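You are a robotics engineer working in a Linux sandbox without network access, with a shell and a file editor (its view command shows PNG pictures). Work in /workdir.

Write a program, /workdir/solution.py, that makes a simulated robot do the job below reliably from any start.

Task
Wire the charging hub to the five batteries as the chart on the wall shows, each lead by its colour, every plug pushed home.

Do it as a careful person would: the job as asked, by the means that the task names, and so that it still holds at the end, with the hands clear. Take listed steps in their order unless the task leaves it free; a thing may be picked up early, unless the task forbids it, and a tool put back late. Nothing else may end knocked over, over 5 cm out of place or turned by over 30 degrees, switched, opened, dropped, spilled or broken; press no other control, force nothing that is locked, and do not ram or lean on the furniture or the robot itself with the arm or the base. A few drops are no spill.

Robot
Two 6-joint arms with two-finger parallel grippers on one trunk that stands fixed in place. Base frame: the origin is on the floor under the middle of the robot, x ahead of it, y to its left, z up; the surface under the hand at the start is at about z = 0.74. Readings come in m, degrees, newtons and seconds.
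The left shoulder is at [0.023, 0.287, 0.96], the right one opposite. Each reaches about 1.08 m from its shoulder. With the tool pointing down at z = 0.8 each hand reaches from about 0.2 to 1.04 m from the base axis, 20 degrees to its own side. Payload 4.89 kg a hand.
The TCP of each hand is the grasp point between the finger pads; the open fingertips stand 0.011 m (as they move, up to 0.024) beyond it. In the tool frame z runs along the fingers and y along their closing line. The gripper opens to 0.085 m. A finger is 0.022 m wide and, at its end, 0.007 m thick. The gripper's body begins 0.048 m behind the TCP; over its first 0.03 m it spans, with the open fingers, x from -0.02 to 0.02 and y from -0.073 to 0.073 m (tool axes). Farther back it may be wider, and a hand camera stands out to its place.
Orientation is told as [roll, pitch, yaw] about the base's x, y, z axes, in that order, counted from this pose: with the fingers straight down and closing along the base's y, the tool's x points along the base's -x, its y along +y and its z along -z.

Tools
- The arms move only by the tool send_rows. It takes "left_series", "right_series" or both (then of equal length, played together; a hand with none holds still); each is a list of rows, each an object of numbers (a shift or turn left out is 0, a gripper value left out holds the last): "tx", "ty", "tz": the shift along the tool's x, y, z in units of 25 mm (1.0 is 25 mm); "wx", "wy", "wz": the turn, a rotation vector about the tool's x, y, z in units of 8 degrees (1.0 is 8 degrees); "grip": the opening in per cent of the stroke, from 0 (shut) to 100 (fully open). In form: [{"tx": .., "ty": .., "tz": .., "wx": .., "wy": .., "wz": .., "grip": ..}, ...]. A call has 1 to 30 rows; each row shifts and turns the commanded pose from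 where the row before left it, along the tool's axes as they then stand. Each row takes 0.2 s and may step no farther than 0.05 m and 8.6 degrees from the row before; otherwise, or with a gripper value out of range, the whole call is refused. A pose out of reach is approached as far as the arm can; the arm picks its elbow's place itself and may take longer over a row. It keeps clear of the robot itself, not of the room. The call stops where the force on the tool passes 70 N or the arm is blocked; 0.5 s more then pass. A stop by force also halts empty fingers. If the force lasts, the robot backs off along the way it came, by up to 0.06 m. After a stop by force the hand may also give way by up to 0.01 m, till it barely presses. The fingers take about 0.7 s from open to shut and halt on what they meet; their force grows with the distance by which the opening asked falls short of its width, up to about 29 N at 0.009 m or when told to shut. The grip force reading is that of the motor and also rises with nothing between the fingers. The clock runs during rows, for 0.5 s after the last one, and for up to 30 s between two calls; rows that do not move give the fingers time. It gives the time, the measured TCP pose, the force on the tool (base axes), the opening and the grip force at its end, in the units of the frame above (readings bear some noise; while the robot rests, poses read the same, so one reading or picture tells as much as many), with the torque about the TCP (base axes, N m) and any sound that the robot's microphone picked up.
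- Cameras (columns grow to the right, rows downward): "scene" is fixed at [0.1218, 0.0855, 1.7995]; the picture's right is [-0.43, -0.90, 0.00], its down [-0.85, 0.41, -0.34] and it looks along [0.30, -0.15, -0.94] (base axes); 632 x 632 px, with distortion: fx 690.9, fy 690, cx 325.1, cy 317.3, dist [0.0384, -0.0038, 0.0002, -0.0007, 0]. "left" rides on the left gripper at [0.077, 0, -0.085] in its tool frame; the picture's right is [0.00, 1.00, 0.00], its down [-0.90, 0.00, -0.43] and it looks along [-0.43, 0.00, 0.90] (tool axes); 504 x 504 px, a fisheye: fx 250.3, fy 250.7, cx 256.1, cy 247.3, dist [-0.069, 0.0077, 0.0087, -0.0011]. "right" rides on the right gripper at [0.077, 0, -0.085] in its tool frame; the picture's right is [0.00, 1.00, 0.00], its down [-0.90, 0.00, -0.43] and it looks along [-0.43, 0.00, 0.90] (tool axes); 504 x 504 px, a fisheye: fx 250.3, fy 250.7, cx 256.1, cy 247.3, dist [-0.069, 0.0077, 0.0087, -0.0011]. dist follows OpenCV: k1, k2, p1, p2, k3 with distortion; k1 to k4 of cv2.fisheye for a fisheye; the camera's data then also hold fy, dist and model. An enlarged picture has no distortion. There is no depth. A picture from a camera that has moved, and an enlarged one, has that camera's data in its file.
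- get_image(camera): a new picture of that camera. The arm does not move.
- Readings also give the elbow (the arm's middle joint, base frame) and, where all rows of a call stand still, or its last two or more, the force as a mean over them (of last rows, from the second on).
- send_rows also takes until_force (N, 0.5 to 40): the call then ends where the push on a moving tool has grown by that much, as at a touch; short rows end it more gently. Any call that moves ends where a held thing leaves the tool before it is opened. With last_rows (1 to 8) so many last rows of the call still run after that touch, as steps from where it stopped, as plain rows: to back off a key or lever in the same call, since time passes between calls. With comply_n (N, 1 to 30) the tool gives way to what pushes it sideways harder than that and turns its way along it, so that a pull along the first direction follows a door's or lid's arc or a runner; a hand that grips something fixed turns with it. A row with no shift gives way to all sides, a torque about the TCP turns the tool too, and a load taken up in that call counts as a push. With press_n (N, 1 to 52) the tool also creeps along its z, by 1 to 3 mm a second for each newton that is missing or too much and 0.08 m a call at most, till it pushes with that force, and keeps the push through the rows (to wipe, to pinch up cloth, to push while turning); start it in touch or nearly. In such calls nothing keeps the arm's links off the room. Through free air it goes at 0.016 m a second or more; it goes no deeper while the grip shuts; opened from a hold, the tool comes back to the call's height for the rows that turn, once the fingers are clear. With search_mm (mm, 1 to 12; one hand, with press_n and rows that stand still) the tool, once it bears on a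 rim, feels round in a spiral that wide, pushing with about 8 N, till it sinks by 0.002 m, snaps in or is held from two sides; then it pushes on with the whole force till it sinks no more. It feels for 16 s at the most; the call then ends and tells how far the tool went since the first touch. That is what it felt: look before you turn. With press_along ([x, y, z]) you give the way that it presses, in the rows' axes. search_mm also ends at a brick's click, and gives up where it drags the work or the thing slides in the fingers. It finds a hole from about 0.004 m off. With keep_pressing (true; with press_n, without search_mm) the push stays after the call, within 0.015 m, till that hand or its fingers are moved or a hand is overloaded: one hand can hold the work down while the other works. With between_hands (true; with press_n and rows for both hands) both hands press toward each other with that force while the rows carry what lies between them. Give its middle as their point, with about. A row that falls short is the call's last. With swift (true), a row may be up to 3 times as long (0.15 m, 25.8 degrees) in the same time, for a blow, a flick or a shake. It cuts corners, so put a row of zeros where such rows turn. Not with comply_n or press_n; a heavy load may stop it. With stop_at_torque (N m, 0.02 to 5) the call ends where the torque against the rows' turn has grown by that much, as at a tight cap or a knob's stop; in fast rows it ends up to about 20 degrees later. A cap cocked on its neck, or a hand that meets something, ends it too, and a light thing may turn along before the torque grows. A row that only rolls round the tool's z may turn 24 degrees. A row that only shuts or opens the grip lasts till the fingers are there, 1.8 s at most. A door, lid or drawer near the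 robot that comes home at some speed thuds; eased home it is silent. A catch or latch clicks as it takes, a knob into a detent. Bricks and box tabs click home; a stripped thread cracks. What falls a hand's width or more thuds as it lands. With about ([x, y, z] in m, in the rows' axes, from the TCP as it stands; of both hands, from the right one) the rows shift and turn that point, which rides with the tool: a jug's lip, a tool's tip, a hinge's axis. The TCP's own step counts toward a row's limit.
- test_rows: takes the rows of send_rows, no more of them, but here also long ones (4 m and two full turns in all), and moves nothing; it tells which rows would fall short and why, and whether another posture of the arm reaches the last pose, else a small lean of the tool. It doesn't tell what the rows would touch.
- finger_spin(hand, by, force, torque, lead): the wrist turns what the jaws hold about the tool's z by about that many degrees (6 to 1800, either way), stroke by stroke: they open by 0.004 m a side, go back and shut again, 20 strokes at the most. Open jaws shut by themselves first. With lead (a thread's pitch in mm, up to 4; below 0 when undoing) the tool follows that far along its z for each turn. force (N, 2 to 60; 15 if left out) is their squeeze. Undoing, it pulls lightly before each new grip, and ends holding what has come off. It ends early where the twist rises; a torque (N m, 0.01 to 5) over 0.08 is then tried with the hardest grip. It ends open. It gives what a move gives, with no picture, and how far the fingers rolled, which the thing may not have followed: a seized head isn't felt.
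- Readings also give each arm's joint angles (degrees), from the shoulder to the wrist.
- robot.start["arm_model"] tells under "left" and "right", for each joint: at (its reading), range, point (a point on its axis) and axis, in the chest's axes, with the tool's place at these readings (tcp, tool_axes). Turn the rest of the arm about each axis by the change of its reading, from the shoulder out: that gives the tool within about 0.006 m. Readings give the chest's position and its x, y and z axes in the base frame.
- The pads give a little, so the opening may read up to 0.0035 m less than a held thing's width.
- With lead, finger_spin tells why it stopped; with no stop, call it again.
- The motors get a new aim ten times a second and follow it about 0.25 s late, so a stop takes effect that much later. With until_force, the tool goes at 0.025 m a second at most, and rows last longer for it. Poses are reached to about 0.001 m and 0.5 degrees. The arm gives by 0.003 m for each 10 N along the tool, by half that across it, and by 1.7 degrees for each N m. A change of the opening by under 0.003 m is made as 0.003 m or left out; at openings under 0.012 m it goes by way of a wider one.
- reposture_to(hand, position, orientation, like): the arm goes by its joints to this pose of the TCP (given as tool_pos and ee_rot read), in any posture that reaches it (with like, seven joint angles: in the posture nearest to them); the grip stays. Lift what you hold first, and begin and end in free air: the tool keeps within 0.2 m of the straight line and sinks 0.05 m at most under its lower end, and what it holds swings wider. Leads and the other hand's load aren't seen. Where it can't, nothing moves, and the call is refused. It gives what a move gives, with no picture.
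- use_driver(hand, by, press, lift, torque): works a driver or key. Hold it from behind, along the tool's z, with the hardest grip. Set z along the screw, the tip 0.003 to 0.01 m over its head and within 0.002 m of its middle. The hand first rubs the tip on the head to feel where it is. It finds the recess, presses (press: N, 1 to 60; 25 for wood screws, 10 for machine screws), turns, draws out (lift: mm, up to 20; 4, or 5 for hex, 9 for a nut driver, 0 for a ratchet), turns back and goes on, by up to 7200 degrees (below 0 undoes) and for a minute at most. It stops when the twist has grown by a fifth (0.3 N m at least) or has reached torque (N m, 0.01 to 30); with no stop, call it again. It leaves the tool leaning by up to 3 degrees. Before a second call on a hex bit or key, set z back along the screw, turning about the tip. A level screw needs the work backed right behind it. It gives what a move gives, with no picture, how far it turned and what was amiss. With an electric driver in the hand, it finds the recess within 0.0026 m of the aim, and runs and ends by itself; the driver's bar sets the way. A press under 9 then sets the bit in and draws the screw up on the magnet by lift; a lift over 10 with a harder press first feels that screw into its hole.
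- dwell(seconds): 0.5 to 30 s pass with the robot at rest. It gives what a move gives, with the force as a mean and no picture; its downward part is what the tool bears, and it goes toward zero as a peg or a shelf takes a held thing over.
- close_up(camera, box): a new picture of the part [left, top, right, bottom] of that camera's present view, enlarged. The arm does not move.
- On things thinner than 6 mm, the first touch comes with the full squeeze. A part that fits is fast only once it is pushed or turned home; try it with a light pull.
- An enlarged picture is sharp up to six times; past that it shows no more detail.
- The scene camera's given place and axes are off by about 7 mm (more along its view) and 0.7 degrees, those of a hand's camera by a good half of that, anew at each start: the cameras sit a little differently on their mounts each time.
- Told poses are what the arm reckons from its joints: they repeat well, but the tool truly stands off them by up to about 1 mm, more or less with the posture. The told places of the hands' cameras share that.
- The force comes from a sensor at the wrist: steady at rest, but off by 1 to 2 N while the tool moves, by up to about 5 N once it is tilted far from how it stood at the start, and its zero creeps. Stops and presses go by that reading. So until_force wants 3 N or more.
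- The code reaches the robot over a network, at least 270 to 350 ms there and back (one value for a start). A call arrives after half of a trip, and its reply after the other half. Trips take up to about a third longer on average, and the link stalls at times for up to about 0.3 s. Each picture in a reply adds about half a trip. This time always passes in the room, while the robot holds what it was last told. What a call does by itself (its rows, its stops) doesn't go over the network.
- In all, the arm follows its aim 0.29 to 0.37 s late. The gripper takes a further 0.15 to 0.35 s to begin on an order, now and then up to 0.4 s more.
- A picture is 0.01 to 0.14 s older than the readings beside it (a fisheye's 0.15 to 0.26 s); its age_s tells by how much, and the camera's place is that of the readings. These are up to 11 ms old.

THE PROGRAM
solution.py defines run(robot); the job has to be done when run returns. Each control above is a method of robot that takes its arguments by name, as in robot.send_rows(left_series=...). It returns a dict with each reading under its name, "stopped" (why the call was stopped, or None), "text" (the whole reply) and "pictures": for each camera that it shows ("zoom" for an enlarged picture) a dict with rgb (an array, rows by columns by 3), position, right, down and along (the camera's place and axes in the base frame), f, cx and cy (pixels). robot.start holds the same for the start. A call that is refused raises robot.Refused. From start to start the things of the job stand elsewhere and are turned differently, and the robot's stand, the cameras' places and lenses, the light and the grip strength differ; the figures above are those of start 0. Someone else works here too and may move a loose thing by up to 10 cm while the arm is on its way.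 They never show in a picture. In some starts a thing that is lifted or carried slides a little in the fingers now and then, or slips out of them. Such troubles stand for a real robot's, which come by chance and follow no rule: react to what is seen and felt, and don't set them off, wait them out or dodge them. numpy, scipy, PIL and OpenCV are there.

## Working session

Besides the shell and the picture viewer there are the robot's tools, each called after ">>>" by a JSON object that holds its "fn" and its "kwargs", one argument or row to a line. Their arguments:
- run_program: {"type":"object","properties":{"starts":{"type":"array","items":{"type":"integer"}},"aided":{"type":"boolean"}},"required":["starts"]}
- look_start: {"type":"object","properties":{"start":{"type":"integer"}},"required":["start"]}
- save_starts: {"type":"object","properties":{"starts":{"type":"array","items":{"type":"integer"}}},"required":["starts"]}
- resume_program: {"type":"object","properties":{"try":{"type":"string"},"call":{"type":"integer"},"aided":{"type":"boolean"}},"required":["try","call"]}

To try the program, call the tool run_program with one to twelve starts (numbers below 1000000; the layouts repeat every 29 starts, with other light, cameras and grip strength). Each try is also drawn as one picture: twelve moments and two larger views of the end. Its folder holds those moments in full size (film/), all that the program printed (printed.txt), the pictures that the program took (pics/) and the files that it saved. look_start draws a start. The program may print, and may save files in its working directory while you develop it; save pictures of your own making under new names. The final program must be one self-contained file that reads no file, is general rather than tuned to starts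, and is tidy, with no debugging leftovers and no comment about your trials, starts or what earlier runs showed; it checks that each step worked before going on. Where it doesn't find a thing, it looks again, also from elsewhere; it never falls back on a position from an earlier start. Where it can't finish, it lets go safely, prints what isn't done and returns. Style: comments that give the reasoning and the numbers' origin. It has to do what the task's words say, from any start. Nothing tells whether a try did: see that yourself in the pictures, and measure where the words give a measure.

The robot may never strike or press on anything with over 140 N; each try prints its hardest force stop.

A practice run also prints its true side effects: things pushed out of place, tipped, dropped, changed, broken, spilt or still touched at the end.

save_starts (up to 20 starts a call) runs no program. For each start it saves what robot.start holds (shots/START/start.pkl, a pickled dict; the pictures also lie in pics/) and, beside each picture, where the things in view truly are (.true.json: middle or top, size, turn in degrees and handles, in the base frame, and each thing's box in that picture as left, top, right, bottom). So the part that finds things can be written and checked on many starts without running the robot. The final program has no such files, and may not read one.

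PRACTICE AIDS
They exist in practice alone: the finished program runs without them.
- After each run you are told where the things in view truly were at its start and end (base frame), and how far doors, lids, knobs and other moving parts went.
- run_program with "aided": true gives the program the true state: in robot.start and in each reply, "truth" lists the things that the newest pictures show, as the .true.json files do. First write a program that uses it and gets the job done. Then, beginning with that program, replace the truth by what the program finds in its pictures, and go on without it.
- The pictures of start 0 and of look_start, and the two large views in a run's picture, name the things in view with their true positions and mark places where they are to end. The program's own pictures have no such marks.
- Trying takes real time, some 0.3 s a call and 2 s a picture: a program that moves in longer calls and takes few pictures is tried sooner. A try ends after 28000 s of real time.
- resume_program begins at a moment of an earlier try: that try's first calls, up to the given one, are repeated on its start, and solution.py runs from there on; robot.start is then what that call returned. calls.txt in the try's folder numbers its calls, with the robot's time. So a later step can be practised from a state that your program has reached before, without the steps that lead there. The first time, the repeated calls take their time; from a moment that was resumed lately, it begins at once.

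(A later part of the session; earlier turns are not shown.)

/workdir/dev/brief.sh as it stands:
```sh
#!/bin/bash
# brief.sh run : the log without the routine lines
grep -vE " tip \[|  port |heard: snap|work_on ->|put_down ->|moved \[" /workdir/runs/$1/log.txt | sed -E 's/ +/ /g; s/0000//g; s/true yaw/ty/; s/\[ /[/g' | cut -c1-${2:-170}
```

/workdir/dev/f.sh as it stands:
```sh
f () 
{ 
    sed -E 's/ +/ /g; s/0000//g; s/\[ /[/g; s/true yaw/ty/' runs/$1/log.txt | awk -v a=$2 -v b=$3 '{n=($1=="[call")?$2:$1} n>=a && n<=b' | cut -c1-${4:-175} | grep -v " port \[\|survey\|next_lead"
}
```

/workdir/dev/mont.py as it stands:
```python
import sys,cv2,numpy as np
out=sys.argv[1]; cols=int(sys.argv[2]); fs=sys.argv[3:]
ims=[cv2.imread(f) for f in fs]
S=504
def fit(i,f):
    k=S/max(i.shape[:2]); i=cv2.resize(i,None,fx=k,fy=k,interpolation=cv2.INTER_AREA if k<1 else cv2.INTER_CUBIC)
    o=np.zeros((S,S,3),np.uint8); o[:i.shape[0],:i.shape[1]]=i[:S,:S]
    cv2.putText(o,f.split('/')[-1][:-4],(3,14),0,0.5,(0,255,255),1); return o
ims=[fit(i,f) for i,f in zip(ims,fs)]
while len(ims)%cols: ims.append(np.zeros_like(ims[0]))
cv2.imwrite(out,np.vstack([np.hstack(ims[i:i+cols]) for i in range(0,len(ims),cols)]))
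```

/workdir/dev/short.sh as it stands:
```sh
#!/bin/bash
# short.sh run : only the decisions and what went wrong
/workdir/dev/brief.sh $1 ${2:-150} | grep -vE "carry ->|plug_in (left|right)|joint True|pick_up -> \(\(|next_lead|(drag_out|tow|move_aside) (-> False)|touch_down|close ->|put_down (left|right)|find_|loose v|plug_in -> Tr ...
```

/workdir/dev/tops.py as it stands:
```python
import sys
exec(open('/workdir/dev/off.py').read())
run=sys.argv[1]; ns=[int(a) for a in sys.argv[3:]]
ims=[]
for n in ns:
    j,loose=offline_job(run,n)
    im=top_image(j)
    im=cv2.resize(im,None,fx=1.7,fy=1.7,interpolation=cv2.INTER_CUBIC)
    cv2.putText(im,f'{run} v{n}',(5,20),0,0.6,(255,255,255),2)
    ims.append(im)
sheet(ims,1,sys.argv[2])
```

>>> {"fn": "run_program", "kwargs": {
  "starts": [34,30,37,52,53,48,36,33,51,43,45,57],
  "aided": true
}}

```text
start 34: the program ran to its end; ended at 471 s after 274 calls; force stops 0; side effects: none; picture: runs/042_start34/film.png
truly, at the start (base frame, m): red lead middle [0.529, -0.17, 0.743]; red wide plug middle [0.506, 0.104, 0.746], turned 10.0 degrees; red small plug middle [0.533, -0.443, 0.744], turned 178.0 degrees; blue lead middle [0.312, -0.053, 0.742]; blue wide plug middle [0.316, 0.221, 0.744], turned -1.0 degrees; blue small plug middle [0.308, -0.327, 0.744], turned 179.0 degrees; yellow lead middle [0.523, -0.053, 0.742]; yellow wide plug middle [0.529, 0.219, 0.744], turned -7.0 degrees; yellow small plug middle [0.521, -0.323, 0.744], turned -174.0 degrees; green lead middle [0.431, -0.222, 0.742]; green wide plug middle [0.394, 0.05, 0.744], turned 8.0 degrees; green small plug middle [0.468, -0.493, 0.744], turned -172.0 degrees; orange lead middle [0.361, -0.148, 0.742]; orange wide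 plug middle [0.346, 0.126, 0.744], turned 3.0 degrees; orange small plug middle [0.376, -0.421, 0.744], turned -177.0 degrees
truly, at the end (base frame, m): red lead middle [0.437, -0.077, 0.753]; red wide plug middle [0.527, 0.121, 0.776], turned -90.0 degrees; red small plug middle [0.525, -0.265, 0.776], turned -90.0 degrees; blue lead middle [0.392, -0.036, 0.755]; blue wide plug middle [0.526, 0.083, 0.776], turned -90.0 degrees; blue small plug middle [0.525, -0.153, 0.776], turned -90.0 degrees; yellow lead middle [0.444, -0.164, 0.752]; yellow wide plug middle [0.527, 0.045, 0.776], turned -90.0 degrees; yellow small plug middle [0.525, -0.377, 0.776], turned -90.0 degrees; green lead middle [0.4, -0.134, 0.754]; green wide plug middle [0.527, 0.007, 0.776], turned -90.0 degrees; green small plug middle [0.525, -0.209, 0.776], turned -90.0 degrees; orange lead middle [0.4, -0.176, 0.754]; orange wide plug middle [0.526, -0.031, 0.776], turned -90.0 degrees; orange small plug middle [0.525, -0.321, 0.776], turned -90.0 degrees
home 10 steps 12 drags 2 tows 0 putdowns 0 asides 0 snaps 10 pops 0 failedmoves 0 real 1010
   [call 39 t 54.2] STOPPED stopped in row 1 (left hand): the held thing left the tool; the commanded pose is now the measured one

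start 30: the program ran to its end; ended at 569 s after 332 calls; force stops 0; side effects: none; picture: runs/042_start30/film.png
truly, at the start (base frame, m): red lead middle [0.486, -0.007, 0.742]; red wide plug middle [0.48, 0.267, 0.744], turned 0.0 degrees; red small plug middle [0.495, -0.28, 0.746], turned -180.0 degrees; blue lead middle [0.401, -0.236, 0.743]; blue wide plug middle [0.417, 0.034, 0.744], turned -12.0 degrees; blue small plug middle [0.419, -0.508, 0.744], turned -178.0 degrees; yellow lead middle [0.528, -0.14, 0.743]; yellow wide plug middle [0.563, 0.131, 0.744], turned -8.0 degrees; yellow small plug middle [0.472, -0.407, 0.744], turned 161.0 degrees; green lead middle [0.519, -0.208, 0.743]; green wide plug middle [0.528, 0.065, 0.744], turned -1.0 degrees; green small plug middle [0.481, -0.477, 0.744], turned 169.0 degrees; orange lead middle [0.378, 0.011, 0.742]; orange wide plug middle [0.357, 0.28, 0.744], turned 4.0 degrees; orange small plug middle [0.42, -0.254, 0.744], turned 178.0 degrees
truly, at the end (base frame, m): red lead middle [0.477, -0.073, 0.755]; red wide plug middle [0.576, 0.121, 0.776], turned -90.0 degrees; red small plug middle [0.575, -0.265, 0.776], turned -90.0 degrees; blue lead middle [0.454, -0.067, 0.755]; blue wide plug middle [0.576, 0.083, 0.776], turned -90.0 degrees; blue small plug middle [0.575, -0.153, 0.776], turned -90.0 degrees; yellow lead middle [0.498, -0.166, 0.751]; yellow wide plug middle [0.577, 0.045, 0.776], turned -90.0 degrees; yellow small plug middle [0.575, -0.377, 0.776], turned -90.0 degrees; green lead middle [0.449, -0.115, 0.754]; green wide plug middle [0.576, 0.007, 0.776], turned -90.0 degrees; green small plug middle [0.575, -0.209, 0.776], turned -90.0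 degrees; orange lead middle [0.449, -0.179, 0.757]; orange wide plug middle [0.576, -0.031, 0.777], turned -90.0 degrees; orange small plug middle [0.575, -0.321, 0.776], turned -90.0 degrees
home 10 steps 10 drags 1 tows 2 putdowns 2 asides 2 snaps 10 pops 0 failedmoves 0 real 1227

start 37: the program ran to its end; ended at 589 s after 343 calls; force stops 0; side effects: none; picture: runs/042_start37/film.png
truly, at the start (base frame, m): red lead middle [0.401, 0.193, 0.742]; red wide plug middle [0.402, 0.467, 0.744], turned 0.0 degrees; red small plug middle [0.401, -0.08, 0.744], turned 180.0 degrees; blue lead middle [0.208, 0.01, 0.742]; blue wide plug middle [0.208, 0.285, 0.744], turned 0.0 degrees; blue small plug middle [0.208, -0.263, 0.744], turned -180.0 degrees; yellow lead middle [0.423, 0.027, 0.742]; yellow wide plug middle [0.418, 0.301, 0.744], turned 1.0 degrees; yellow small plug middle [0.428, -0.246, 0.744], turned -179.0 degrees; green lead middle [0.339, 0.058, 0.742]; green wide plug middle [0.358, 0.332, 0.744], turned -4.0 degrees; green small plug middle [0.319, -0.214, 0.744], turned 176.0 degrees; orange lead middle [0.321, 0.131, 0.742]; orange wide plug middle [0.327, 0.405, 0.744], turned -1.0 degrees; orange small plug middle [0.314, -0.142, 0.744], turned 179.0 degrees
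truly, at the end (base frame, m): red lead middle [0.326, 0.077, 0.752]; red wide plug middle [0.427, 0.271, 0.776], turned -90.0 degrees; red small plug middle [0.425, -0.115, 0.776], turned -90.0 degrees; blue lead middle [0.293, 0.115, 0.755]; blue wide plug middle [0.427, 0.233, 0.776], turned -90.0 degrees; blue small plug middle [0.425, -0.003, 0.776], turned -90.0 degrees; yellow lead middle [0.343, -0.014, 0.755]; yellow wide plug middle [0.427, 0.195, 0.776], turned -90.0 degrees; yellow small plug middle [0.425, -0.227, 0.776], turned -90.0 degrees; green lead middle [0.292, 0.053, 0.752]; green wide plug middle [0.426, 0.157, 0.776], turned -90.0 degrees; green small plug middle [0.425, -0.059, 0.776], turned -90.0 degrees; orange lead middle [0.3, -0.027, 0.754]; orange wide plug middle [0.427, 0.119, 0.776], turned -90.0 degrees; orange small plug middle [0.425, -0.171, 0.775], turned -90.0 degrees
home 10 steps 16 drags 2 tows 1 putdowns 2 asides 2 snaps 10 pops 0 failedmoves 0 real 1210
   [call 40 t 52.0] STOPPED stopped in row 1 (right hand): the held thing left the tool; the commanded pose is now the measured one

start 52: the program ran to its end; ended at 929 s after 563 calls; force stops 0; side effects: none; picture: runs/042_start52/film.png
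truly, at the start (base frame, m): red lead middle [0.413, -0.169, 0.742]; red wide plug middle [0.422, 0.105, 0.744], turned -2.0 degrees; red small plug middle [0.404, -0.442, 0.744], turned 178.0 degrees; blue lead middle [0.222, -0.16, 0.742]; blue wide plug middle [0.23, 0.114, 0.744], turned -3.0 degrees; blue small plug middle [0.215, -0.433, 0.744], turned 178.0 degrees; yellow lead middle [0.371, -0.037, 0.742]; yellow wide plug middle [0.392, 0.236, 0.744], turned -4.0 degrees; yellow small plug middle [0.35, -0.31, 0.744], turned 176.0 degrees; green lead middle [0.313, -0.196, 0.743]; green wide plug middle [0.247, 0.066, 0.745], turned 29.0 degrees; green small plug middle [0.337, -0.467, 0.744], turned -176.0 degrees; orange lead middle [0.291, -0.02, 0.742]; orange wide plug middle [0.324, 0.252, 0.744], turned -7.0 degrees; orange small plug middle [0.259, -0.291, 0.744], turned 173.0 degrees
truly, at the end (base frame, m): red lead middle [0.325, -0.067, 0.752]; red wide plug middle [0.426, 0.121, 0.776], turned -90.0 degrees; red small plug middle [0.425, -0.265, 0.776], turned -90.0 degrees; blue lead middle [0.293, -0.034, 0.756]; blue wide plug middle [0.426, 0.083, 0.776], turned -90.0 degrees; blue small plug middle [0.425, -0.153, 0.776], turned -90.0 degrees; yellow lead middle [0.341, -0.168, 0.752]; yellow wide plug middle [0.426, 0.045, 0.776], turned -90.0 degrees; yellow small plug middle [0.425, -0.377, 0.776], turned -90.0 degrees; green lead middle [0.308, -0.06, 0.752]; green wide plug middle [0.427, 0.007, 0.776], turned -90.0 degrees; green small plug middle [0.425, -0.209, 0.776], turned -90.0 degrees; orange lead middle [0.3, -0.181, 0.755]; orange wide plug middle [0.426, -0.031, 0.776], turned -90.0 degrees; orange small plug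 middle [0.425, -0.321, 0.776], turned -90.0 degrees
home 10 steps 36 drags 2 tows 1 putdowns 5 asides 2 snaps 12 pops 2 failedmoves 1 real 1973
   [call 57 t 84.8] STOPPED stopped in row 1 (left hand): the held thing left the tool; the commanded pose is now the measured one
   [call 201 t 351.8] STOPPED stopped in row 3 (left hand): the held thing left the tool; the commanded pose is now the measured one
   [call 333 t 522.1] STOPPED stopped in row 7 (right hand): the held thing left the tool; the commanded pose is now the measured one
   [call 357 t 564.0] STOPPED stopped in row 4 (right hand): the held thing left the tool; the commanded pose is now the measured one
   [call 372 t 588.5] STOPPED stopped in row 4 (right hand): the held thing left the tool; the commanded pose is now the measured one

start 53: the program ran to its end; ended at 532 s after 318 calls; force stops 0; side effects: none; picture: runs/042_start53/film.png
truly, at the start (base frame, m): red lead middle [0.496, 0.036, 0.742]; red wide plug middle [0.496, 0.311, 0.744], turned -5.0 degrees; red small plug middle [0.501, -0.237, 0.744], turned -177.0 degrees; blue lead middle [0.338, -0.042, 0.742]; blue wide plug middle [0.316, 0.232, 0.744], turned 4.0 degrees; blue small plug middle [0.359, -0.314, 0.744], turned -176.0 degrees; yellow lead middle [0.459, -0.022, 0.743]; yellow wide plug middle [0.506, 0.247, 0.745], turned -16.0 degrees; yellow small plug middle [0.452, -0.29, 0.744], turned -166.0 degrees; green lead middle [0.449, -0.036, 0.742]; green wide plug middle [0.402, 0.234, 0.744], turned 10.0 degrees; green small plug middle [0.496, -0.305, 0.744], turned -170.0 degrees; orange lead middle [0.393, 0.142, 0.742]; orange wide plug middle [0.371, 0.415, 0.744], turned 5.0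 degrees; orange small plug middle [0.416, -0.131, 0.744], turned -175.0 degrees
truly, at the end (base frame, m): red lead middle [0.426, 0.031, 0.752]; red wide plug middle [0.526, 0.221, 0.776], turned -90.0 degrees; red small plug middle [0.525, -0.165, 0.776], turned -90.0 degrees; blue lead middle [0.394, 0.056, 0.755]; blue wide plug middle [0.527, 0.183, 0.776], turned -90.0 degrees; blue small plug middle [0.525, -0.053, 0.776], turned -90.0 degrees; yellow lead middle [0.44, -0.07, 0.759]; yellow wide plug middle [0.526, 0.145, 0.776], turned -90.0 degrees; yellow small plug middle [0.525, -0.277, 0.777], turned -90.0 degrees; green lead middle [0.396, -0.016, 0.753]; green wide plug middle [0.526, 0.107, 0.776], turned -90.0 degrees; green small plug middle [0.525, -0.109, 0.776], turned -90.0 degrees; orange lead middle [0.398, -0.078, 0.757]; orange wide plug middle [0.526, 0.069, 0.776], turned -90.0 degrees; orange small plug middle [0.524, -0.221, 0.777], turned -91.0 degrees
home 10 steps 15 drags 0 tows 0 putdowns 2 asides 2 snaps 11 pops 1 failedmoves 1 real 1201
   [call 107 t 169.9] STOPPED stopped in row 5 (left hand): the held thing left the tool; the commanded pose is now the measured one

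start 48: the program ran to its end; ended at 563 s after 312 calls; force stops 0; side effects: none; picture: runs/042_start48/film.png
truly, at the start (base frame, m): red lead middle [0.416, 0.022, 0.742]; red wide plug middle [0.421, 0.296, 0.744], turned -1.0 degrees; red small plug middle [0.411, -0.252, 0.744], turned 180.0 degrees; blue lead middle [0.325, -0.126, 0.742]; blue wide plug middle [0.318, 0.148, 0.744], turned 2.0 degrees; blue small plug middle [0.333, -0.399, 0.744], turned -178.0 degrees; yellow lead middle [0.472, -0.128, 0.742]; yellow wide plug middle [0.476, 0.147, 0.745], turned 6.0 degrees; yellow small plug middle [0.461, -0.401, 0.744], turned 178.0 degrees; green lead middle [0.51, 0.003, 0.743]; green wide plug middle [0.5, 0.278, 0.744], turned 2.0 degrees; green small plug middle [0.519, -0.27, 0.744], turned -178.0 degrees; orange lead middle [0.477, 0.084, 0.742]; orange wide plug middle [0.532, 0.351, 0.744], turned -11.0 degrees; orange small plug middle [0.437, -0.184, 0.744], turned -178.0 degrees
truly, at the end (base frame, m): red lead middle [0.427, -0.033, 0.757]; red wide plug middle [0.526, 0.171, 0.776], turned -90.0 degrees; red small plug middle [0.525, -0.215, 0.776], turned -90.0 degrees; blue lead middle [0.393, 0.014, 0.755]; blue wide plug middle [0.526, 0.133, 0.776], turned -90.0 degrees; blue small plug middle [0.525, -0.103, 0.776], turned -90.0 degrees; yellow lead middle [0.443, -0.116, 0.752]; yellow wide plug middle [0.526, 0.095, 0.777], turned -90.0 degrees; yellow small plug middle [0.525, -0.327, 0.776], turned -90.0 degrees; green lead middle [0.415, -0.1, 0.754]; green wide plug middle [0.526, 0.057, 0.776], turned -90.0 degrees; green small plug middle [0.525, -0.159, 0.776], turned -90.0 degrees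; orange lead middle [0.418, -0.098, 0.756]; orange wide plug middle [0.526, 0.019, 0.776], turned -90.0 degrees; orange small plug middle [0.525, -0.271, 0.776], turned -90.0 degrees
home 10 steps 16 drags 1 tows 0 putdowns 3 asides 3 snaps 10 pops 0 failedmoves 0 real 1200

start 36: the program ran to its end; ended at 561 s after 317 calls; force stops 0; side effects: none; picture: runs/042_start36/film.png
truly, at the start (base frame, m): red lead middle [0.42, 0.002, 0.742]; red wide plug middle [0.424, 0.277, 0.744], turned -1.0 degrees; red small plug middle [0.409, -0.27, 0.744], turned 174.0 degrees; blue lead middle [0.21, 0.007, 0.742]; blue wide plug middle [0.21, 0.281, 0.744], turned 0.0 degrees; blue small plug middle [0.211, -0.267, 0.744], turned -180.0 degrees; yellow lead middle [0.408, 0.108, 0.742]; yellow wide plug middle [0.411, 0.382, 0.744], turned 0.0 degrees; yellow small plug middle [0.408, -0.166, 0.744], turned 180.0 degrees; green lead middle [0.377, -0.072, 0.742]; green wide plug middle [0.387, 0.202, 0.744], turned -2.0 degrees; green small plug middle [0.367, -0.345, 0.744], turned 178.0 degrees; orange lead middle [0.321, 0.163, 0.742]; orange wide plug middle [0.325, 0.437, 0.744], turned -1.0 degrees; orange small plug middle [0.317, -0.111, 0.744], turned 179.0 degrees
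truly, at the end (base frame, m): red lead middle [0.326, 0.076, 0.752]; red wide plug middle [0.427, 0.271, 0.776], turned -90.0 degrees; red small plug middle [0.425, -0.115, 0.776], turned -90.0 degrees; blue lead middle [0.293, 0.114, 0.755]; blue wide plug middle [0.427, 0.233, 0.776], turned -90.0 degrees; blue small plug middle [0.425, -0.003, 0.776], turned -90.0 degrees; yellow lead middle [0.342, -0.016, 0.753]; yellow wide plug middle [0.426, 0.195, 0.776], turned -90.0 degrees; yellow small plug middle [0.425, -0.227, 0.776], turned -90.0 degrees; green lead middle [0.309, 0.013, 0.755]; green wide plug middle [0.426, 0.157, 0.776], turned -90.0 degrees; green small plug middle [0.425, -0.059, 0.776], turned -90.0 degrees; orange lead middle [0.301, -0.032, 0.754]; orange wide plug middle [0.427, 0.119, 0.776], turned -90.0 degrees; orange small plug middle [0.425, -0.171, 0.776], turned -90.0 degrees
home 10 steps 16 drags 2 tows 0 putdowns 3 asides 3 snaps 10 pops 0 failedmoves 0 real 1183

start 33: the program ran to its end; ended at 624 s after 338 calls; force stops 0; side effects: none; picture: runs/042_start33/film.png
truly, at the start (base frame, m): red lead middle [0.563, 0.052, 0.742]; red wide plug middle [0.577, 0.326, 0.744], turned -5.0 degrees; red small plug middle [0.542, -0.221, 0.744], turned 177.0 degrees; blue lead middle [0.5, -0.195, 0.742]; blue wide plug middle [0.537, 0.077, 0.745], turned -7.0 degrees; blue small plug middle [0.454, -0.464, 0.744], turned 170.0 degrees; yellow lead middle [0.521, -0.053, 0.743]; yellow wide plug middle [0.505, 0.22, 0.744], turned 1.0 degrees; yellow small plug middle [0.536, -0.325, 0.744], turned -179.0 degrees; green lead middle [0.511, -0.06, 0.744]; green wide plug middle [0.53, 0.212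, 0.744], turned -6.0 degrees; green small plug middle [0.481, -0.329, 0.747], turned -180.0 degrees; orange lead middle [0.425, -0.002, 0.742]; orange wide plug middle [0.428, 0.272, 0.744], turned 0.0 degrees; orange small plug middle [0.423, -0.276, 0.744], turned 180.0 degrees
truly, at the end (base frame, m): red lead middle [0.478, -0.016, 0.754]; red wide plug middle [0.576, 0.171, 0.776], turned -90.0 degrees; red small plug middle [0.575, -0.215, 0.776], turned -90.0 degrees; blue lead middle [0.488, -0.049, 0.76]; blue wide plug middle [0.576, 0.133, 0.776], turned -90.0 degrees; blue small plug middle [0.575, -0.103, 0.776], turned -90.0 degrees; yellow lead middle [0.488, -0.11, 0.757]; yellow wide plug middle [0.576, 0.095, 0.776], turned -90.0 degrees; yellow small plug middle [0.575, -0.326, 0.776], turned -91.0 degrees; green lead middle [0.484, -0.088, 0.753]; green wide plug middle [0.576, 0.057, 0.776], turned -90.0 degrees; green small plug middle [0.575, -0.159, 0.776], turned -90.0 degrees; orange lead middle [0.449, -0.128, 0.754]; orange wide plug middle [0.577, 0.019, 0.776], turned -90.0 degrees; orange small plug middle [0.575, -0.271, 0.776], turned -90.0 degrees
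home 10 steps 20 drags 1 tows 2 putdowns 1 asides 1 snaps 10 pops 0 failedmoves 0 real 1297

start 51: the program ran to its end; ended at 497 s after 275 calls; force stops 0; side effects: none; picture: runs/042_start51/film.png
truly, at the start (base frame, m): red lead middle [0.24, 0.034, 0.742]; red wide plug middle [0.276, 0.304, 0.744], turned 6.0 degrees; red small plug middle [0.206, -0.237, 0.744], turned 174.0 degrees; blue lead middle [0.361, -0.035, 0.742]; blue wide plug middle [0.332, 0.238, 0.744], turned 7.0 degrees; blue small plug middle [0.396, -0.306, 0.745], turned -168.0 degrees; yellow lead middle [0.391, -0.188, 0.742]; yellow wide plug middle [0.409, 0.085, 0.744], turned -3.0 degrees; yellow small plug middle [0.379, -0.46, 0.744], turned 180.0 degrees; green lead middle [0.258, -0.121, 0.743]; green wide plug middle [0.211, 0.145, 0.744], turned -3.0 degrees; green small plug middle [0.295, -0.389, 0.744], turned -170.0 degrees; orange lead middle [0.27, 0.01, 0.743]; orange wide plug middle [0.218, 0.278, 0.744], turned 10.0 degrees; orange small plug middle [0.313, -0.26, 0.744], turned -170.0 degrees
truly, at the end (base frame, m): red lead middle [0.323, -0.07, 0.758]; red wide plug middle [0.426, 0.121, 0.776], turned -90.0 degrees; red small plug middle [0.425, -0.265, 0.776], turned -90.0 degrees; blue lead middle [0.312, -0.064, 0.754]; blue wide plug middle [0.426, 0.083, 0.776], turned -90.0 degrees; blue small plug middle [0.425, -0.153, 0.776], turned -90.0 degrees; yellow lead middle [0.344, -0.166, 0.752]; yellow wide plug middle [0.426, 0.045, 0.776], turned -90.0 degrees; yellow small plug middle [0.425, -0.377, 0.776], turned -90.0 degrees; green lead middle [0.302, -0.134, 0.753]; green wide plug middle [0.427, 0.007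, 0.776], turned -90.0 degrees; green small plug middle [0.425, -0.209, 0.776], turned -90.0 degrees; orange lead middle [0.301, -0.178, 0.754]; orange wide plug middle [0.426, -0.031, 0.776], turned -90.0 degrees; orange small plug middle [0.425, -0.321, 0.776], turned -90.0 degrees
home 10 steps 12 drags 1 tows 0 putdowns 1 asides 1 snaps 10 pops 0 failedmoves 0 real 1038

start 43: the program ran to its end; ended at 504 s after 304 calls; force stops 0; side effects: none; picture: runs/042_start43/film.png
truly, at the start (base frame, m): red lead middle [0.426, 0.082, 0.742]; red wide plug middle [0.481, 0.351, 0.744], turned -12.0 degrees; red small plug middle [0.374, -0.186, 0.744], turned 169.0 degrees; blue lead middle [0.302, -0.158, 0.742]; blue wide plug middle [0.29, 0.116, 0.744], turned 3.0 degrees; blue small plug middle [0.314, -0.431, 0.744], turned -177.0 degrees; yellow lead middle [0.423, -0.052, 0.742]; yellow wide plug middle [0.47, 0.219, 0.744], turned -13.0 degrees; yellow small plug middle [0.392, -0.323, 0.744], turned 175.0 degrees; green lead middle [0.36, -0.119, 0.742]; green wide plug middle [0.341, 0.155, 0.744], turned 4.0 degrees; green small plug middle [0.379, -0.391, 0.744], turned -176.0 degrees; orange lead middle [0.26, 0.105, 0.742]; orange wide plug middle [0.269, 0.379, 0.744], turned -2.0 degrees; orange small plug middle [0.25, -0.168, 0.744], turned 178.0 degrees
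truly, at the end (base frame, m): red lead middle [0.375, -0.02, 0.753]; red wide plug middle [0.476, 0.171, 0.776], turned -90.0 degrees; red small plug middle [0.475, -0.215, 0.775], turned -90.0 degrees; blue lead middle [0.36, -0.026, 0.754]; blue wide plug middle [0.476, 0.133, 0.776], turned -90.0 degrees; blue small plug middle [0.475, -0.103, 0.776], turned -90.0 degrees; yellow lead middle [0.393, -0.116, 0.753]; yellow wide plug middle [0.476, 0.095, 0.776], turned -90.0 degrees; yellow small plug middle [0.475, -0.327, 0.776], turned -90.0 degrees; green lead middle [0.341, -0.049, 0.754]; green wide plug middle [0.476, 0.057, 0.776], turned -90.0 degrees; green small plug middle [0.475, -0.159, 0.775], turned -90.0 degrees; orange lead middle [0.356, -0.103, 0.755]; orange wide plug middle [0.477, 0.019, 0.776], turned -90.0 degrees; orange small plug middle [0.475, -0.271, 0.776], turned -90.0 degrees
home 10 steps 13 drags 0 tows 0 putdowns 2 asides 2 snaps 10 pops 0 failedmoves 0 real 1087

start 45: the program ran to its end; ended at 582 s after 332 calls; force stops 0; side effects: none; picture: runs/042_start45/film.png
truly, at the start (base frame, m): red lead middle [0.497, 0.026, 0.742]; red wide plug middle [0.479, 0.3, 0.744], turned 4.0 degrees; red small plug middle [0.495, -0.246, 0.744], turned 170.0 degrees; blue lead middle [0.343, -0.162, 0.742]; blue wide plug middle [0.328, 0.112, 0.744], turned 3.0 degrees; blue small plug middle [0.358, -0.435, 0.744], turned -177.0 degrees; yellow lead middle [0.52, -0.041, 0.742]; yellow wide plug middle [0.509, 0.233, 0.744], turned 2.0 degrees; yellow small plug middle [0.53, -0.314, 0.744], turned 176.0 degrees; green lead middle [0.463, -0.168, 0.742]; green wide plug middle [0.402, 0.099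, 0.744], turned 13.0 degrees; green small plug middle [0.524, -0.435, 0.744], turned -167.0 degrees; orange lead middle [0.382, 0.084, 0.742]; orange wide plug middle [0.4, 0.358, 0.744], turned -4.0 degrees; orange small plug middle [0.365, -0.189, 0.744], turned 176.0 degrees
truly, at the end (base frame, m): red lead middle [0.433, -0.025, 0.753]; red wide plug middle [0.527, 0.171, 0.776], turned -90.0 degrees; red small plug middle [0.525, -0.215, 0.776], turned -90.0 degrees; blue lead middle [0.393, 0.013, 0.754]; blue wide plug middle [0.527, 0.133, 0.776], turned -90.0 degrees; blue small plug middle [0.525, -0.103, 0.776], turned -90.0 degrees; yellow lead middle [0.44, -0.113, 0.752]; yellow wide plug middle [0.526, 0.095, 0.776], turned -90.0 degrees; yellow small plug middle [0.525, -0.327, 0.776], turned -90.0 degrees; green lead middle [0.397, -0.073, 0.755]; green wide plug middle [0.527, 0.057, 0.776], turned -90.0 degrees; green small plug middle [0.525, -0.159, 0.776], turned -90.0 degrees; orange lead middle [0.4, -0.135, 0.754]; orange wide plug middle [0.527, 0.019, 0.776], turned -90.0 degrees; orange small plug middle [0.525, -0.271, 0.776], turned -90.0 degrees
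home 10 steps 24 drags 3 tows 0 putdowns 2 asides 2 snaps 10 pops 0 failedmoves 0 real 1199
   [call 72 t 109.9] STOPPED stopped in row 1 (right hand): the held thing left the tool; the commanded pose is now the measured one

start 57: the program ran to its end; ended at 511 s after 309 calls; force stops 0; side effects: none; picture: runs/042_start57/film.png
truly, at the start (base frame, m): red lead middle [0.363, -0.055, 0.743]; red wide plug middle [0.337, 0.218, 0.744], turned 5.0 degrees; red small plug middle [0.384, -0.327, 0.744], turned -175.0 degrees; blue lead middle [0.282, -0.206, 0.742]; blue wide plug middle [0.292, 0.069, 0.744], turned -2.0 degrees; blue small plug middle [0.273, -0.479, 0.744], turned 178.0 degrees; yellow lead middle [0.416, -0.231, 0.743]; yellow wide plug middle [0.454, 0.04, 0.744], turned -6.0 degrees; yellow small plug middle [0.382, -0.502, 0.744], turned 172.0 degrees; green lead middle [0.444, -0.152, 0.742]; green wide plug middle [0.426, 0.12, 0.744], turned -6.0 degrees; green small plug middle [0.463, -0.423, 0.744], turned -176.0 degrees; orange lead middle [0.343, -0.059, 0.742]; orange wide plug middle [0.383, 0.203, 0.744], turned 8.0 degrees; orange small plug middle [0.305, -0.324, 0.744], turned 173.0 degrees
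truly, at the end (base frame, m): red lead middle [0.373, -0.122, 0.756]; red wide plug middle [0.476, 0.071, 0.776], turned -90.0 degrees; red small plug middle [0.475, -0.315, 0.776], turned -90.0 degrees; blue lead middle [0.342, -0.083, 0.755]; blue wide plug middle [0.477, 0.033, 0.776], turned -90.0 degrees; blue small plug middle [0.475, -0.203, 0.775], turned -90.0 degrees; yellow lead middle [0.39, -0.215, 0.755]; yellow wide plug middle [0.476, -0.005, 0.776], turned -90.0 degrees; yellow small plug middle [0.475, -0.427, 0.776], turned -90.0 degrees; green lead middle [0.351, -0.164, 0.752]; green wide plug middle [0.476, -0.043, 0.776], turned -90.0 degrees; green small plug middle [0.475, -0.259, 0.776], turned -90.0 degrees; orange lead middle [0.349, -0.231, 0.755]; orange wide plug middle [0.476, -0.081, 0.776], turned -90.0 degrees; orange small plug middle [0.475, -0.371, 0.776], turned -90.0 degrees
home 10 steps 14 drags 2 tows 0 putdowns 2 asides 2 snaps 10 pops 0 failedmoves 0 real 1081
```

```bash
cd /workdir; dev/short.sh 042_start52 135
```

```text
 32 35.5 survey v021 rW(-21,104,87) rS(-39,-445,-93) oW(-118,251,81) oS(-183,-294,-96) yW(-51,235,84) yS(-92,-313,-93) gW(-195,
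 32 35.5 move_aside rW
 32 35.5 drag_out rW
 41 55.6 drag_out -> True
 44 57.4 survey v024 rW(-47,104,90) rS(-39,-445,-93) oW(-118,251,81) oS(-183,-294,-96) yW(-50,235,84) yS(-93,-313,-96) gW(-195
 44 57.4 pick_up (rW, rS)
 47 63.8 pick_up -> ()
 50 68.7 survey v027 rW(-47,104,90) rS(-39,-445,-93) oW(-118,251,81) oS(-183,-294,-96) yW(-50,235,84) yS(-92,-313,-93) gW(-194
 50 68.7 move_aside rW
 [call 57 t 84.8] STOPPED stopped in row 1 (left hand): the held thing left the tool; the commanded pose is now the measured one
 59 88.0 drag_out rW
 68 109.6 drag_out -> True
 71 111.4 survey v031 rW(-74,104,105) rS(-39,-442,-90) oW(-118,251,81) oS(-183,-294,-96) yW(-54,232,72) yS(-92,-312,-93) gW(-1
 71 111.4 pick_up (yW, yS)
 119 199.6 survey v038 rW(-74,104,105) rS(-39,-442,-90) oW(-118,251,84) oS(-183,-294,-96) gW(-194,65,120) gS(-106,-470,-87) bW
 119 199.6 pick_up (rW, rS)
 160 277.1 survey v044 oW(-118,251,81) oS(-183,-294,-96) gW(-196,68,114) gS(-106,-470,-87) bW(-213,113,87) bS(-227,-436,-93) 
 160 277.1 pick_up (gW, gS)
 199 348.6 plug_in -> False
 [call 201 t 351.8] STOPPED stopped in row 3 (left hand): the held thing left the tool; the commanded pose is now the measured one
 201 351.8 MOVE FAILED make_room left <[411.9 130.1 864.3] [-0.1 0.2 -16.7]> <[413. 129.8 864.7] [-0.2 0.4 -16.6]> [-0.2 0.3 -0.9]
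 215 372.9 survey v052 oW(-118,251,84) oS(-184,-290,-84) gW(-43,148,27) bW(-212,114,87) bS(-227,-436,-93) 
 215 372.9 move_aside gW
 215 372.9 drag_out gW
 215 372.9 tow gW
 226 394.3 tow -> True
 229 397.5 survey v055 oW(-118,251,84) oS(-184,-290,-84) gW(-86,115,33) bW(-212,114,87) bS(-227,-436,-93) 
 229 397.5 pick_up (gW)
 232 402.2 pick_up -> ()
 235 405.0 survey v058 oW(-118,250,81) oS(-184,-290,-84) gW(-86,114,30) bW(-212,113,87) bS(-227,-436,-93) 
 235 405.0 move_aside gW
 238 409.4 drag_out gW
 238 409.4 tow gW
 238 409.4 pick_up (gW)
 241 411.8 pick_up -> ()
 244 414.6 survey v062 oW(-118,251,81) oS(-184,-290,-84) gW(-86,115,33) bW(-212,114,87) bS(-227,-436,-93) 
 244 414.6 move_aside gW
 247 419.2 drag_out gW
 247 419.2 tow gW
 247 419.2 pick_up (gW)
 250 421.6 pick_up -> ()
 253 424.4 survey v066 oW(-118,251,84) oS(-184,-290,-84) gW(-86,114,33) bW(-212,113,87) bS(-227,-436,-93) 
 253 424.4 tow gW
 253 424.4 drag_out gW
 253 424.4 move_aside gW
 256 428.7 pick_up (gW)
 259 431.1 pick_up -> ()
 262 433.8 survey v070 oW(-118,251,81) oS(-184,-290,-84) gW(-86,114,30) bW(-212,113,87) bS(-227,-436,-93) 
 262 433.8 move_aside gW
 265 438.1 drag_out gW
 265 438.1 tow gW
 265 438.1 pick_up (gW)
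 268 440.4 pick_up -> ()
 271 443.2 survey v074 oW(-119,251,84) oS(-184,-290,-84) gW(-86,114,33) bW(-213,113,87) bS(-227,-436,-93) 
 271 443.2 move_aside gW
 274 447.6 drag_out gW
 274 447.6 tow gW
 274 447.6 pick_up (gW)
 277 449.9 pick_up -> ()
 280 452.7 survey v078 oW(-118,251,84) oS(-184,-290,-84) gW(-86,114,30) bW(-212,113,87) bS(-227,-436,-93) 
 280 452.7 move_aside gW
 283 457.1 drag_out gW
 283 457.1 tow gW
 283 457.1 pick_up (gW)
 286 459.4 pick_up -> ()
 289 462.3 survey v082 oW(-118,251,84) oS(-184,-290,-84) gW(-86,114,33) bW(-212,113,87) bS(-227,-436,-93) 
 289 462.3 tow gW
 289 462.3 drag_out gW
 289 462.3 move_aside gW
 292 466.7 pick_up (gW)
 295 469.1 pick_up -> ()
 298 471.9 survey v086 oW(-118,251,81) oS(-184,-290,-84) gW(-86,114,30) bW(-212,113,87) bS(-227,-436,-93) 
 298 471.9 move_aside gW
 301 476.3 drag_out gW
 301 476.3 tow gW
 301 476.3 pick_up (gW)
 304 478.7 pick_up -> ()
 307 481.5 survey v090 oW(-118,251,81) oS(-184,-290,-84) gW(-86,114,33) bW(-212,114,87) bS(-227,-436,-93) 
 307 481.5 move_aside gW
 310 485.9 drag_out gW
 310 485.9 tow gW
 310 485.9 pick_up (gW)
 313 488.2 pick_up -> ()
 316 491.1 survey v094 oW(-118,251,84) oS(-184,-290,-84) gW(-86,114,30) bW(-212,113,87) bS(-227,-436,-93) 
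 316 491.1 pick_up (oW, oS)
 [call 333 t 522.1] STOPPED stopped in row 7 (right hand): the held thing left the tool; the commanded pose is now the measured one
 [call 333 t 522.1] ['heard: thud']
 333 522.1 joint False <[327.2 157.8 865. ] [68.4 -0.1 0.1]> [-1. -0.5 -0.5] 0.0168 <[283.3 -257.6 864.5] [-71.1 -11.7 -0. ]> [-1.4 -0.
 348 547.5 survey v099 oS(-194,-281,-81) gW(-88,112,33) bW(-212,114,87) bS(-227,-436,-93) 
 348 547.5 pick_up (oS)
 [call 357 t 564.0] STOPPED stopped in row 4 (right hand): the held thing left the tool; the commanded pose is now the measured one
 [call 357 t 564.0] ['heard: thud']
 357 564.0 plug_in -> False
 363 572.1 survey v102 oS(-204,-265,-84) gW(-89,113,30) bW(-213,112,84) bS(-227,-436,-93) 
 363 572.1 pick_up (oS)
 [call 372 t 588.5] STOPPED stopped in row 4 (right hand): the held thing left the tool; the commanded pose is now the measured one
 372 588.5 plug_in -> False
 378 596.6 survey v105 oS(-218,-250,-84) gW(-88,115,24) bW(-214,111,81) bS(-227,-436,-93) 
 378 596.6 pick_up (oS)
 400 636.8 survey v109 gW(-87,115,21) bW(-213,111,78) bS(-227,-436,-93) 
 400 636.8 move_aside gW
 [call 410 t 655.1] ['heard: pop']
 416 673.4 move_aside -> True
 420 677.4 survey v113 rW(-97,257,96) gW(-82,218,93) bW(-218,102,66) bS(-227,-436,-93) 
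 420 677.4 pick_up (rW)
 443 724.9 survey v117 gW(-82,212,102) bW(-219,102,69) bS(-227,-436,-93) 
 443 724.9 pick_up (gW)
 464 763.5 survey v121 bW(-218,102,66) bS(-227,-436,-93) 
 464 763.5 move_aside bS
 468 769.4 NO REACH right <[219.9 -445.6 767. ] [-65.8 0. -40. ]> (row 3, 4 (row 3: the arm would meet the robot's body; short by 0.005
 479 792.6 move_aside -> True
 482 797.0 survey v124 bW(-219,101,84) bS(-87,-413,-87) 
 482 797.0 pick_up (bW, bS)
 531 870.7 plug_in_again rS
 [call 539 t 893.1] ['heard: pop']
 550 914.5 plug_in_again -> None
```

```bash
cd /workdir; . dev/f.sh; f 042_start52 160 241 150; python dev/tops.py 042_start52 v/b.png 52 55 113;  python dev/mont.py v/a.png 3 runs/042_start52/v04[5-9]*.jpg runs/042_start52/v056*.jpg
```

```text
 160 277.1 pick_up (<green wide [246.2 67.6 745.6] a[114. 0. 0.]>, <green small [336.2 -470.3 745.6] a[-87. 0. -0.]>)
 163 283.9 loose v045_examine <green wide [246.5 69.5 744. ] a[114.1 0.1 0.5]> 0.8900 err [0.7 1.1 -0. ] ty 114. tilt 90 (0.7400, 0.7490)
 166 290.2 touch_down -> 0.0027 left <[248.9 64. 763.6] [114.1 0. 0. ]>
 168 293.0 light -> 0.0168 asked 0.0170 force 0.
 169 294.5 close -> 0.0168 44.4000 z 3.7000
 172 298.8 loose v046_examine <green small [336.9 -470.7 744. ] a[-86.5 -0. -0.9]> 0.8700 err [-0.2 -0.7 -0. ] ty -86. tilt 90 (0.7400, 0.7490)
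 175 305.0 touch_down -> 0.0007 right <[336.5 -464.8 763.6] [-86.5 0. 0. ]>
 176 306.6 light -> 0.0127 asked 0.0130 force 0.2000
 177 308.2 close -> 0.0127 43.4000 z 0.9000
 178 313.4 joint True <[381.9 7.1 864.7] [0.1 0. -0.8]> [-0.2 -0.7 -1.3] 0.0168 <[380.1 -332.4 864.3] [0. 0.1 1. ]> [-0.3 -0.6 -0.2] 0.0132
 178 313.4 pick_up -> ((left, <green wide [6. 0. -23.3] a[-0. 0.1 0.7]>, <green wide [246.5 69.5 744. ] a[114.1 0.1 0.5]>), (right, <green small [6.3 
 178 313.4 plug_in left <green wide [6. 0. -23.3] a[-0. 0.1 0.7]>
 180 315.8 carry -> True <[400.3 7.5 799.4] [-0.1 -0.1 -0.7]>
 181 315.8 fit v047_measure_hold <green wide [407.8 8. 775.7] a[-0.2 1.1 15.2]> 0.9100 moved [1.3 -0. 3.9] err [-1.7 0. 3.6] ty 0. tilt 116 (0.7570, 0
 181 315.8 port None
 182 318.2 True tip [-6. 0.2 0.4] [0.1 -1.2 -16.2] F [0.2 0.5 -1.1] 0.0168
 183 319.4 True tip [-3.4 -0.5 0. ] [0.2 -1.2 -16.1] F [-0.1 0.5 -1.2] 0.0168
 184 322.4 12 False tip [2.4 -0. -0.4] [0.1 -0.9 -16.2] F [-1.7 0.1 -1.6] 0.0168
 185 325.6 31 False tip [2.6 0.2 -3. ] [-0. -0.9 -18. ] F [-1.7 0.1 0. ] 0.0168
 186 326.8 True tip [-4.8 0. -2.9] [-0. -0.9 -17.9] F [-0.1 0.1 -1.8] 0.0168
 187 328.0 True tip [-7.1 0. 4.8] [0.5 -1. -16.1] F [0.6 0.3 -1.1] 0.0168
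 188 330.8 4. False tip [0.4 0.1 4.9] [0.5 -1. -16.2] F [-0.3 0. -1.2] 0.0168
 189 330.8 fit v048_measure_hold <green wide [418.3 7.6 781.1] a[0.4 -1.3 0.2]> 0.9000 moved [-0.1 0.2 0. ] err [-0.2 0.6 5.1] ty 0. tilt 108 (0.7640,
 190 332.8 True tip [-4.7 0.6 5. ] [0.5 -1. -16.1] F [-0.3 0.2 -1.3] 0.0168
 191 334.0 True tip [-5.1 -0.1 0.3] [0. 0.2 -16.4] F [-0.3 0. -1.7] 0.0168
 192 335.2 True tip [-3.7 0.2 0. ] [0. 0.3 -16.5] F [0.3 -0.1 -1.1] 0.0168
 193 338.3 12 False tip [2.4 0.1 -1.5] [-0. 0.5 -16.9] F [-1.3 0. -1.7] 0.0168
 194 341.5 31 False tip [3. 0.5 -2.2] [-0.2 0.6 -18.2] F [-1.9 0.8 -1.8] 0.0168
 195 342.6 True tip [-5.9 0.3 -2.2] [-0.3 0.5 -18.1] F [0.3 0.6 -1.4] 0.0168
 196 344.0 True tip [-5.8 0.2 5.4] [-0.2 0.4 -16.5] F [0. 1.1 -1.6] 0.0168
 197 346.6 4. False tip [0.6 0.2 5. ] [-0.2 0.4 -16.6] F [0.1 0.9 -1.7] 0.0168
 198 346.6 fit v049_measure_hold <green wide [418.2 7.3 780. ] a[-0.8 -1.8 3.3]> 0.7900 moved [-0.4 -0.6 -0.3] err [-0.3 0.3 3. ] ty -1. tilt 106 (0.7
 199 348.6 True tip [-4.1 -0.5 5.3] [-0.2 0.4 -16.6] F [0.6 0.8 -1.3] 0.0168
 199 348.6 plug_in -> False
 200 350.0 plug_in right <green small [6.3 0. -20.5] a[-0. -0. -0.9]>
 [call 201 t 351.8] STOPPED stopped in row 3 (left hand): the held thing left the tool; the commanded pose is now the measured one
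 201 351.8 MOVE FAILED make_room left <[411.9 130.1 864.3] [-0.1 0.2 -16.7]> <[413. 129.8 864.7] [-0.2 0.4 -16.6]> [-0.2 0.3 -0.9]
 203 354.5 carry -> True <[402.3 -210.2 795.2] [-0.1 0. 0.9]>
 204 354.5 fit v050_measure_hold <green small [407.4 -210.7 774.1] a[0.1 -1.2 1.3]> 0.7600 moved [-1.8 -0.9 -0.2] err [0.4 -0.7 -0.9] ty 0. tilt 91 (0
 205 356.5 True tip [-6.5 -0.4 -0.3] [-0.5 1.4 -0.6] F [-0.5 -0.6 -0.2] 0.0127
 206 357.6 True tip [-2.3 0.7 -0.3] [-0.5 1.4 -0.5] F [-0.2 -1. -0.2] 0.0127
 207 360.4 12 False tip [2.6 0.5 0.1] [-0.4 1.5 -0.7] F [-1.3 -0.2 -0.8] 0.0127
 [call 208 t 364.3] ['heard: snap']
 208 364.3 31 False tip [6.3 0.5 -0.3] [-0.2 1.4 -1.2] F [-3.5 -1. -1.2] 0.0127
 210 367.5 plug_in -> True
 210 367.5 put_down left <green wide [6. 0. -23.3] a[-0. 0.1 0.7]> <green wide [246.5 69.5 744. ] a[114.1 0.1 0.5]>
 212 370.7 put_down -> None
 215 372.9 move_aside <green wide [399.2 147.8 745.6] a[27. 0. 0.]>
 215 372.9 move_aside -> False
 215 372.9 drag_out <green wide [399.2 147.8 745.6] a[27. 0. 0.]>
 215 372.9 drag_out -> False
 215 372.9 tow <green wide [399.2 147.8 745.6] a[27. 0. 0.]>
 221 384.9 touch_down -> 0.0003 left <[264.6 15. 763.6] [59. 0. 0.]>
 222 386.5 close -> 0.0031 5.9000 z 0.3000
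 226 394.3 tow -> True
 229 397.5 pick_up (<green wide [355.7 114.6 745.6] a[33. 0. 0.]>)
 232 402.2 pick_up -> ()
 235 405.0 move_aside <green wide [355.6 113.7 745.6] a[30. 0. 0.]>
 238 409.4 move_aside -> False
 238 409.4 drag_out <green wide [355.6 113.7 745.6] a[30. 0. 0.]>
 238 409.4 drag_out -> False
 238 409.4 tow <green wide [355.6 113.7 745.6] a[30. 0. 0.]>
 238 409.4 tow -> False
 238 409.4 pick_up (<green wide [355.6 113.7 745.6] a[30. 0. 0.]>)
 241 411.8 pick_up -> ()
```

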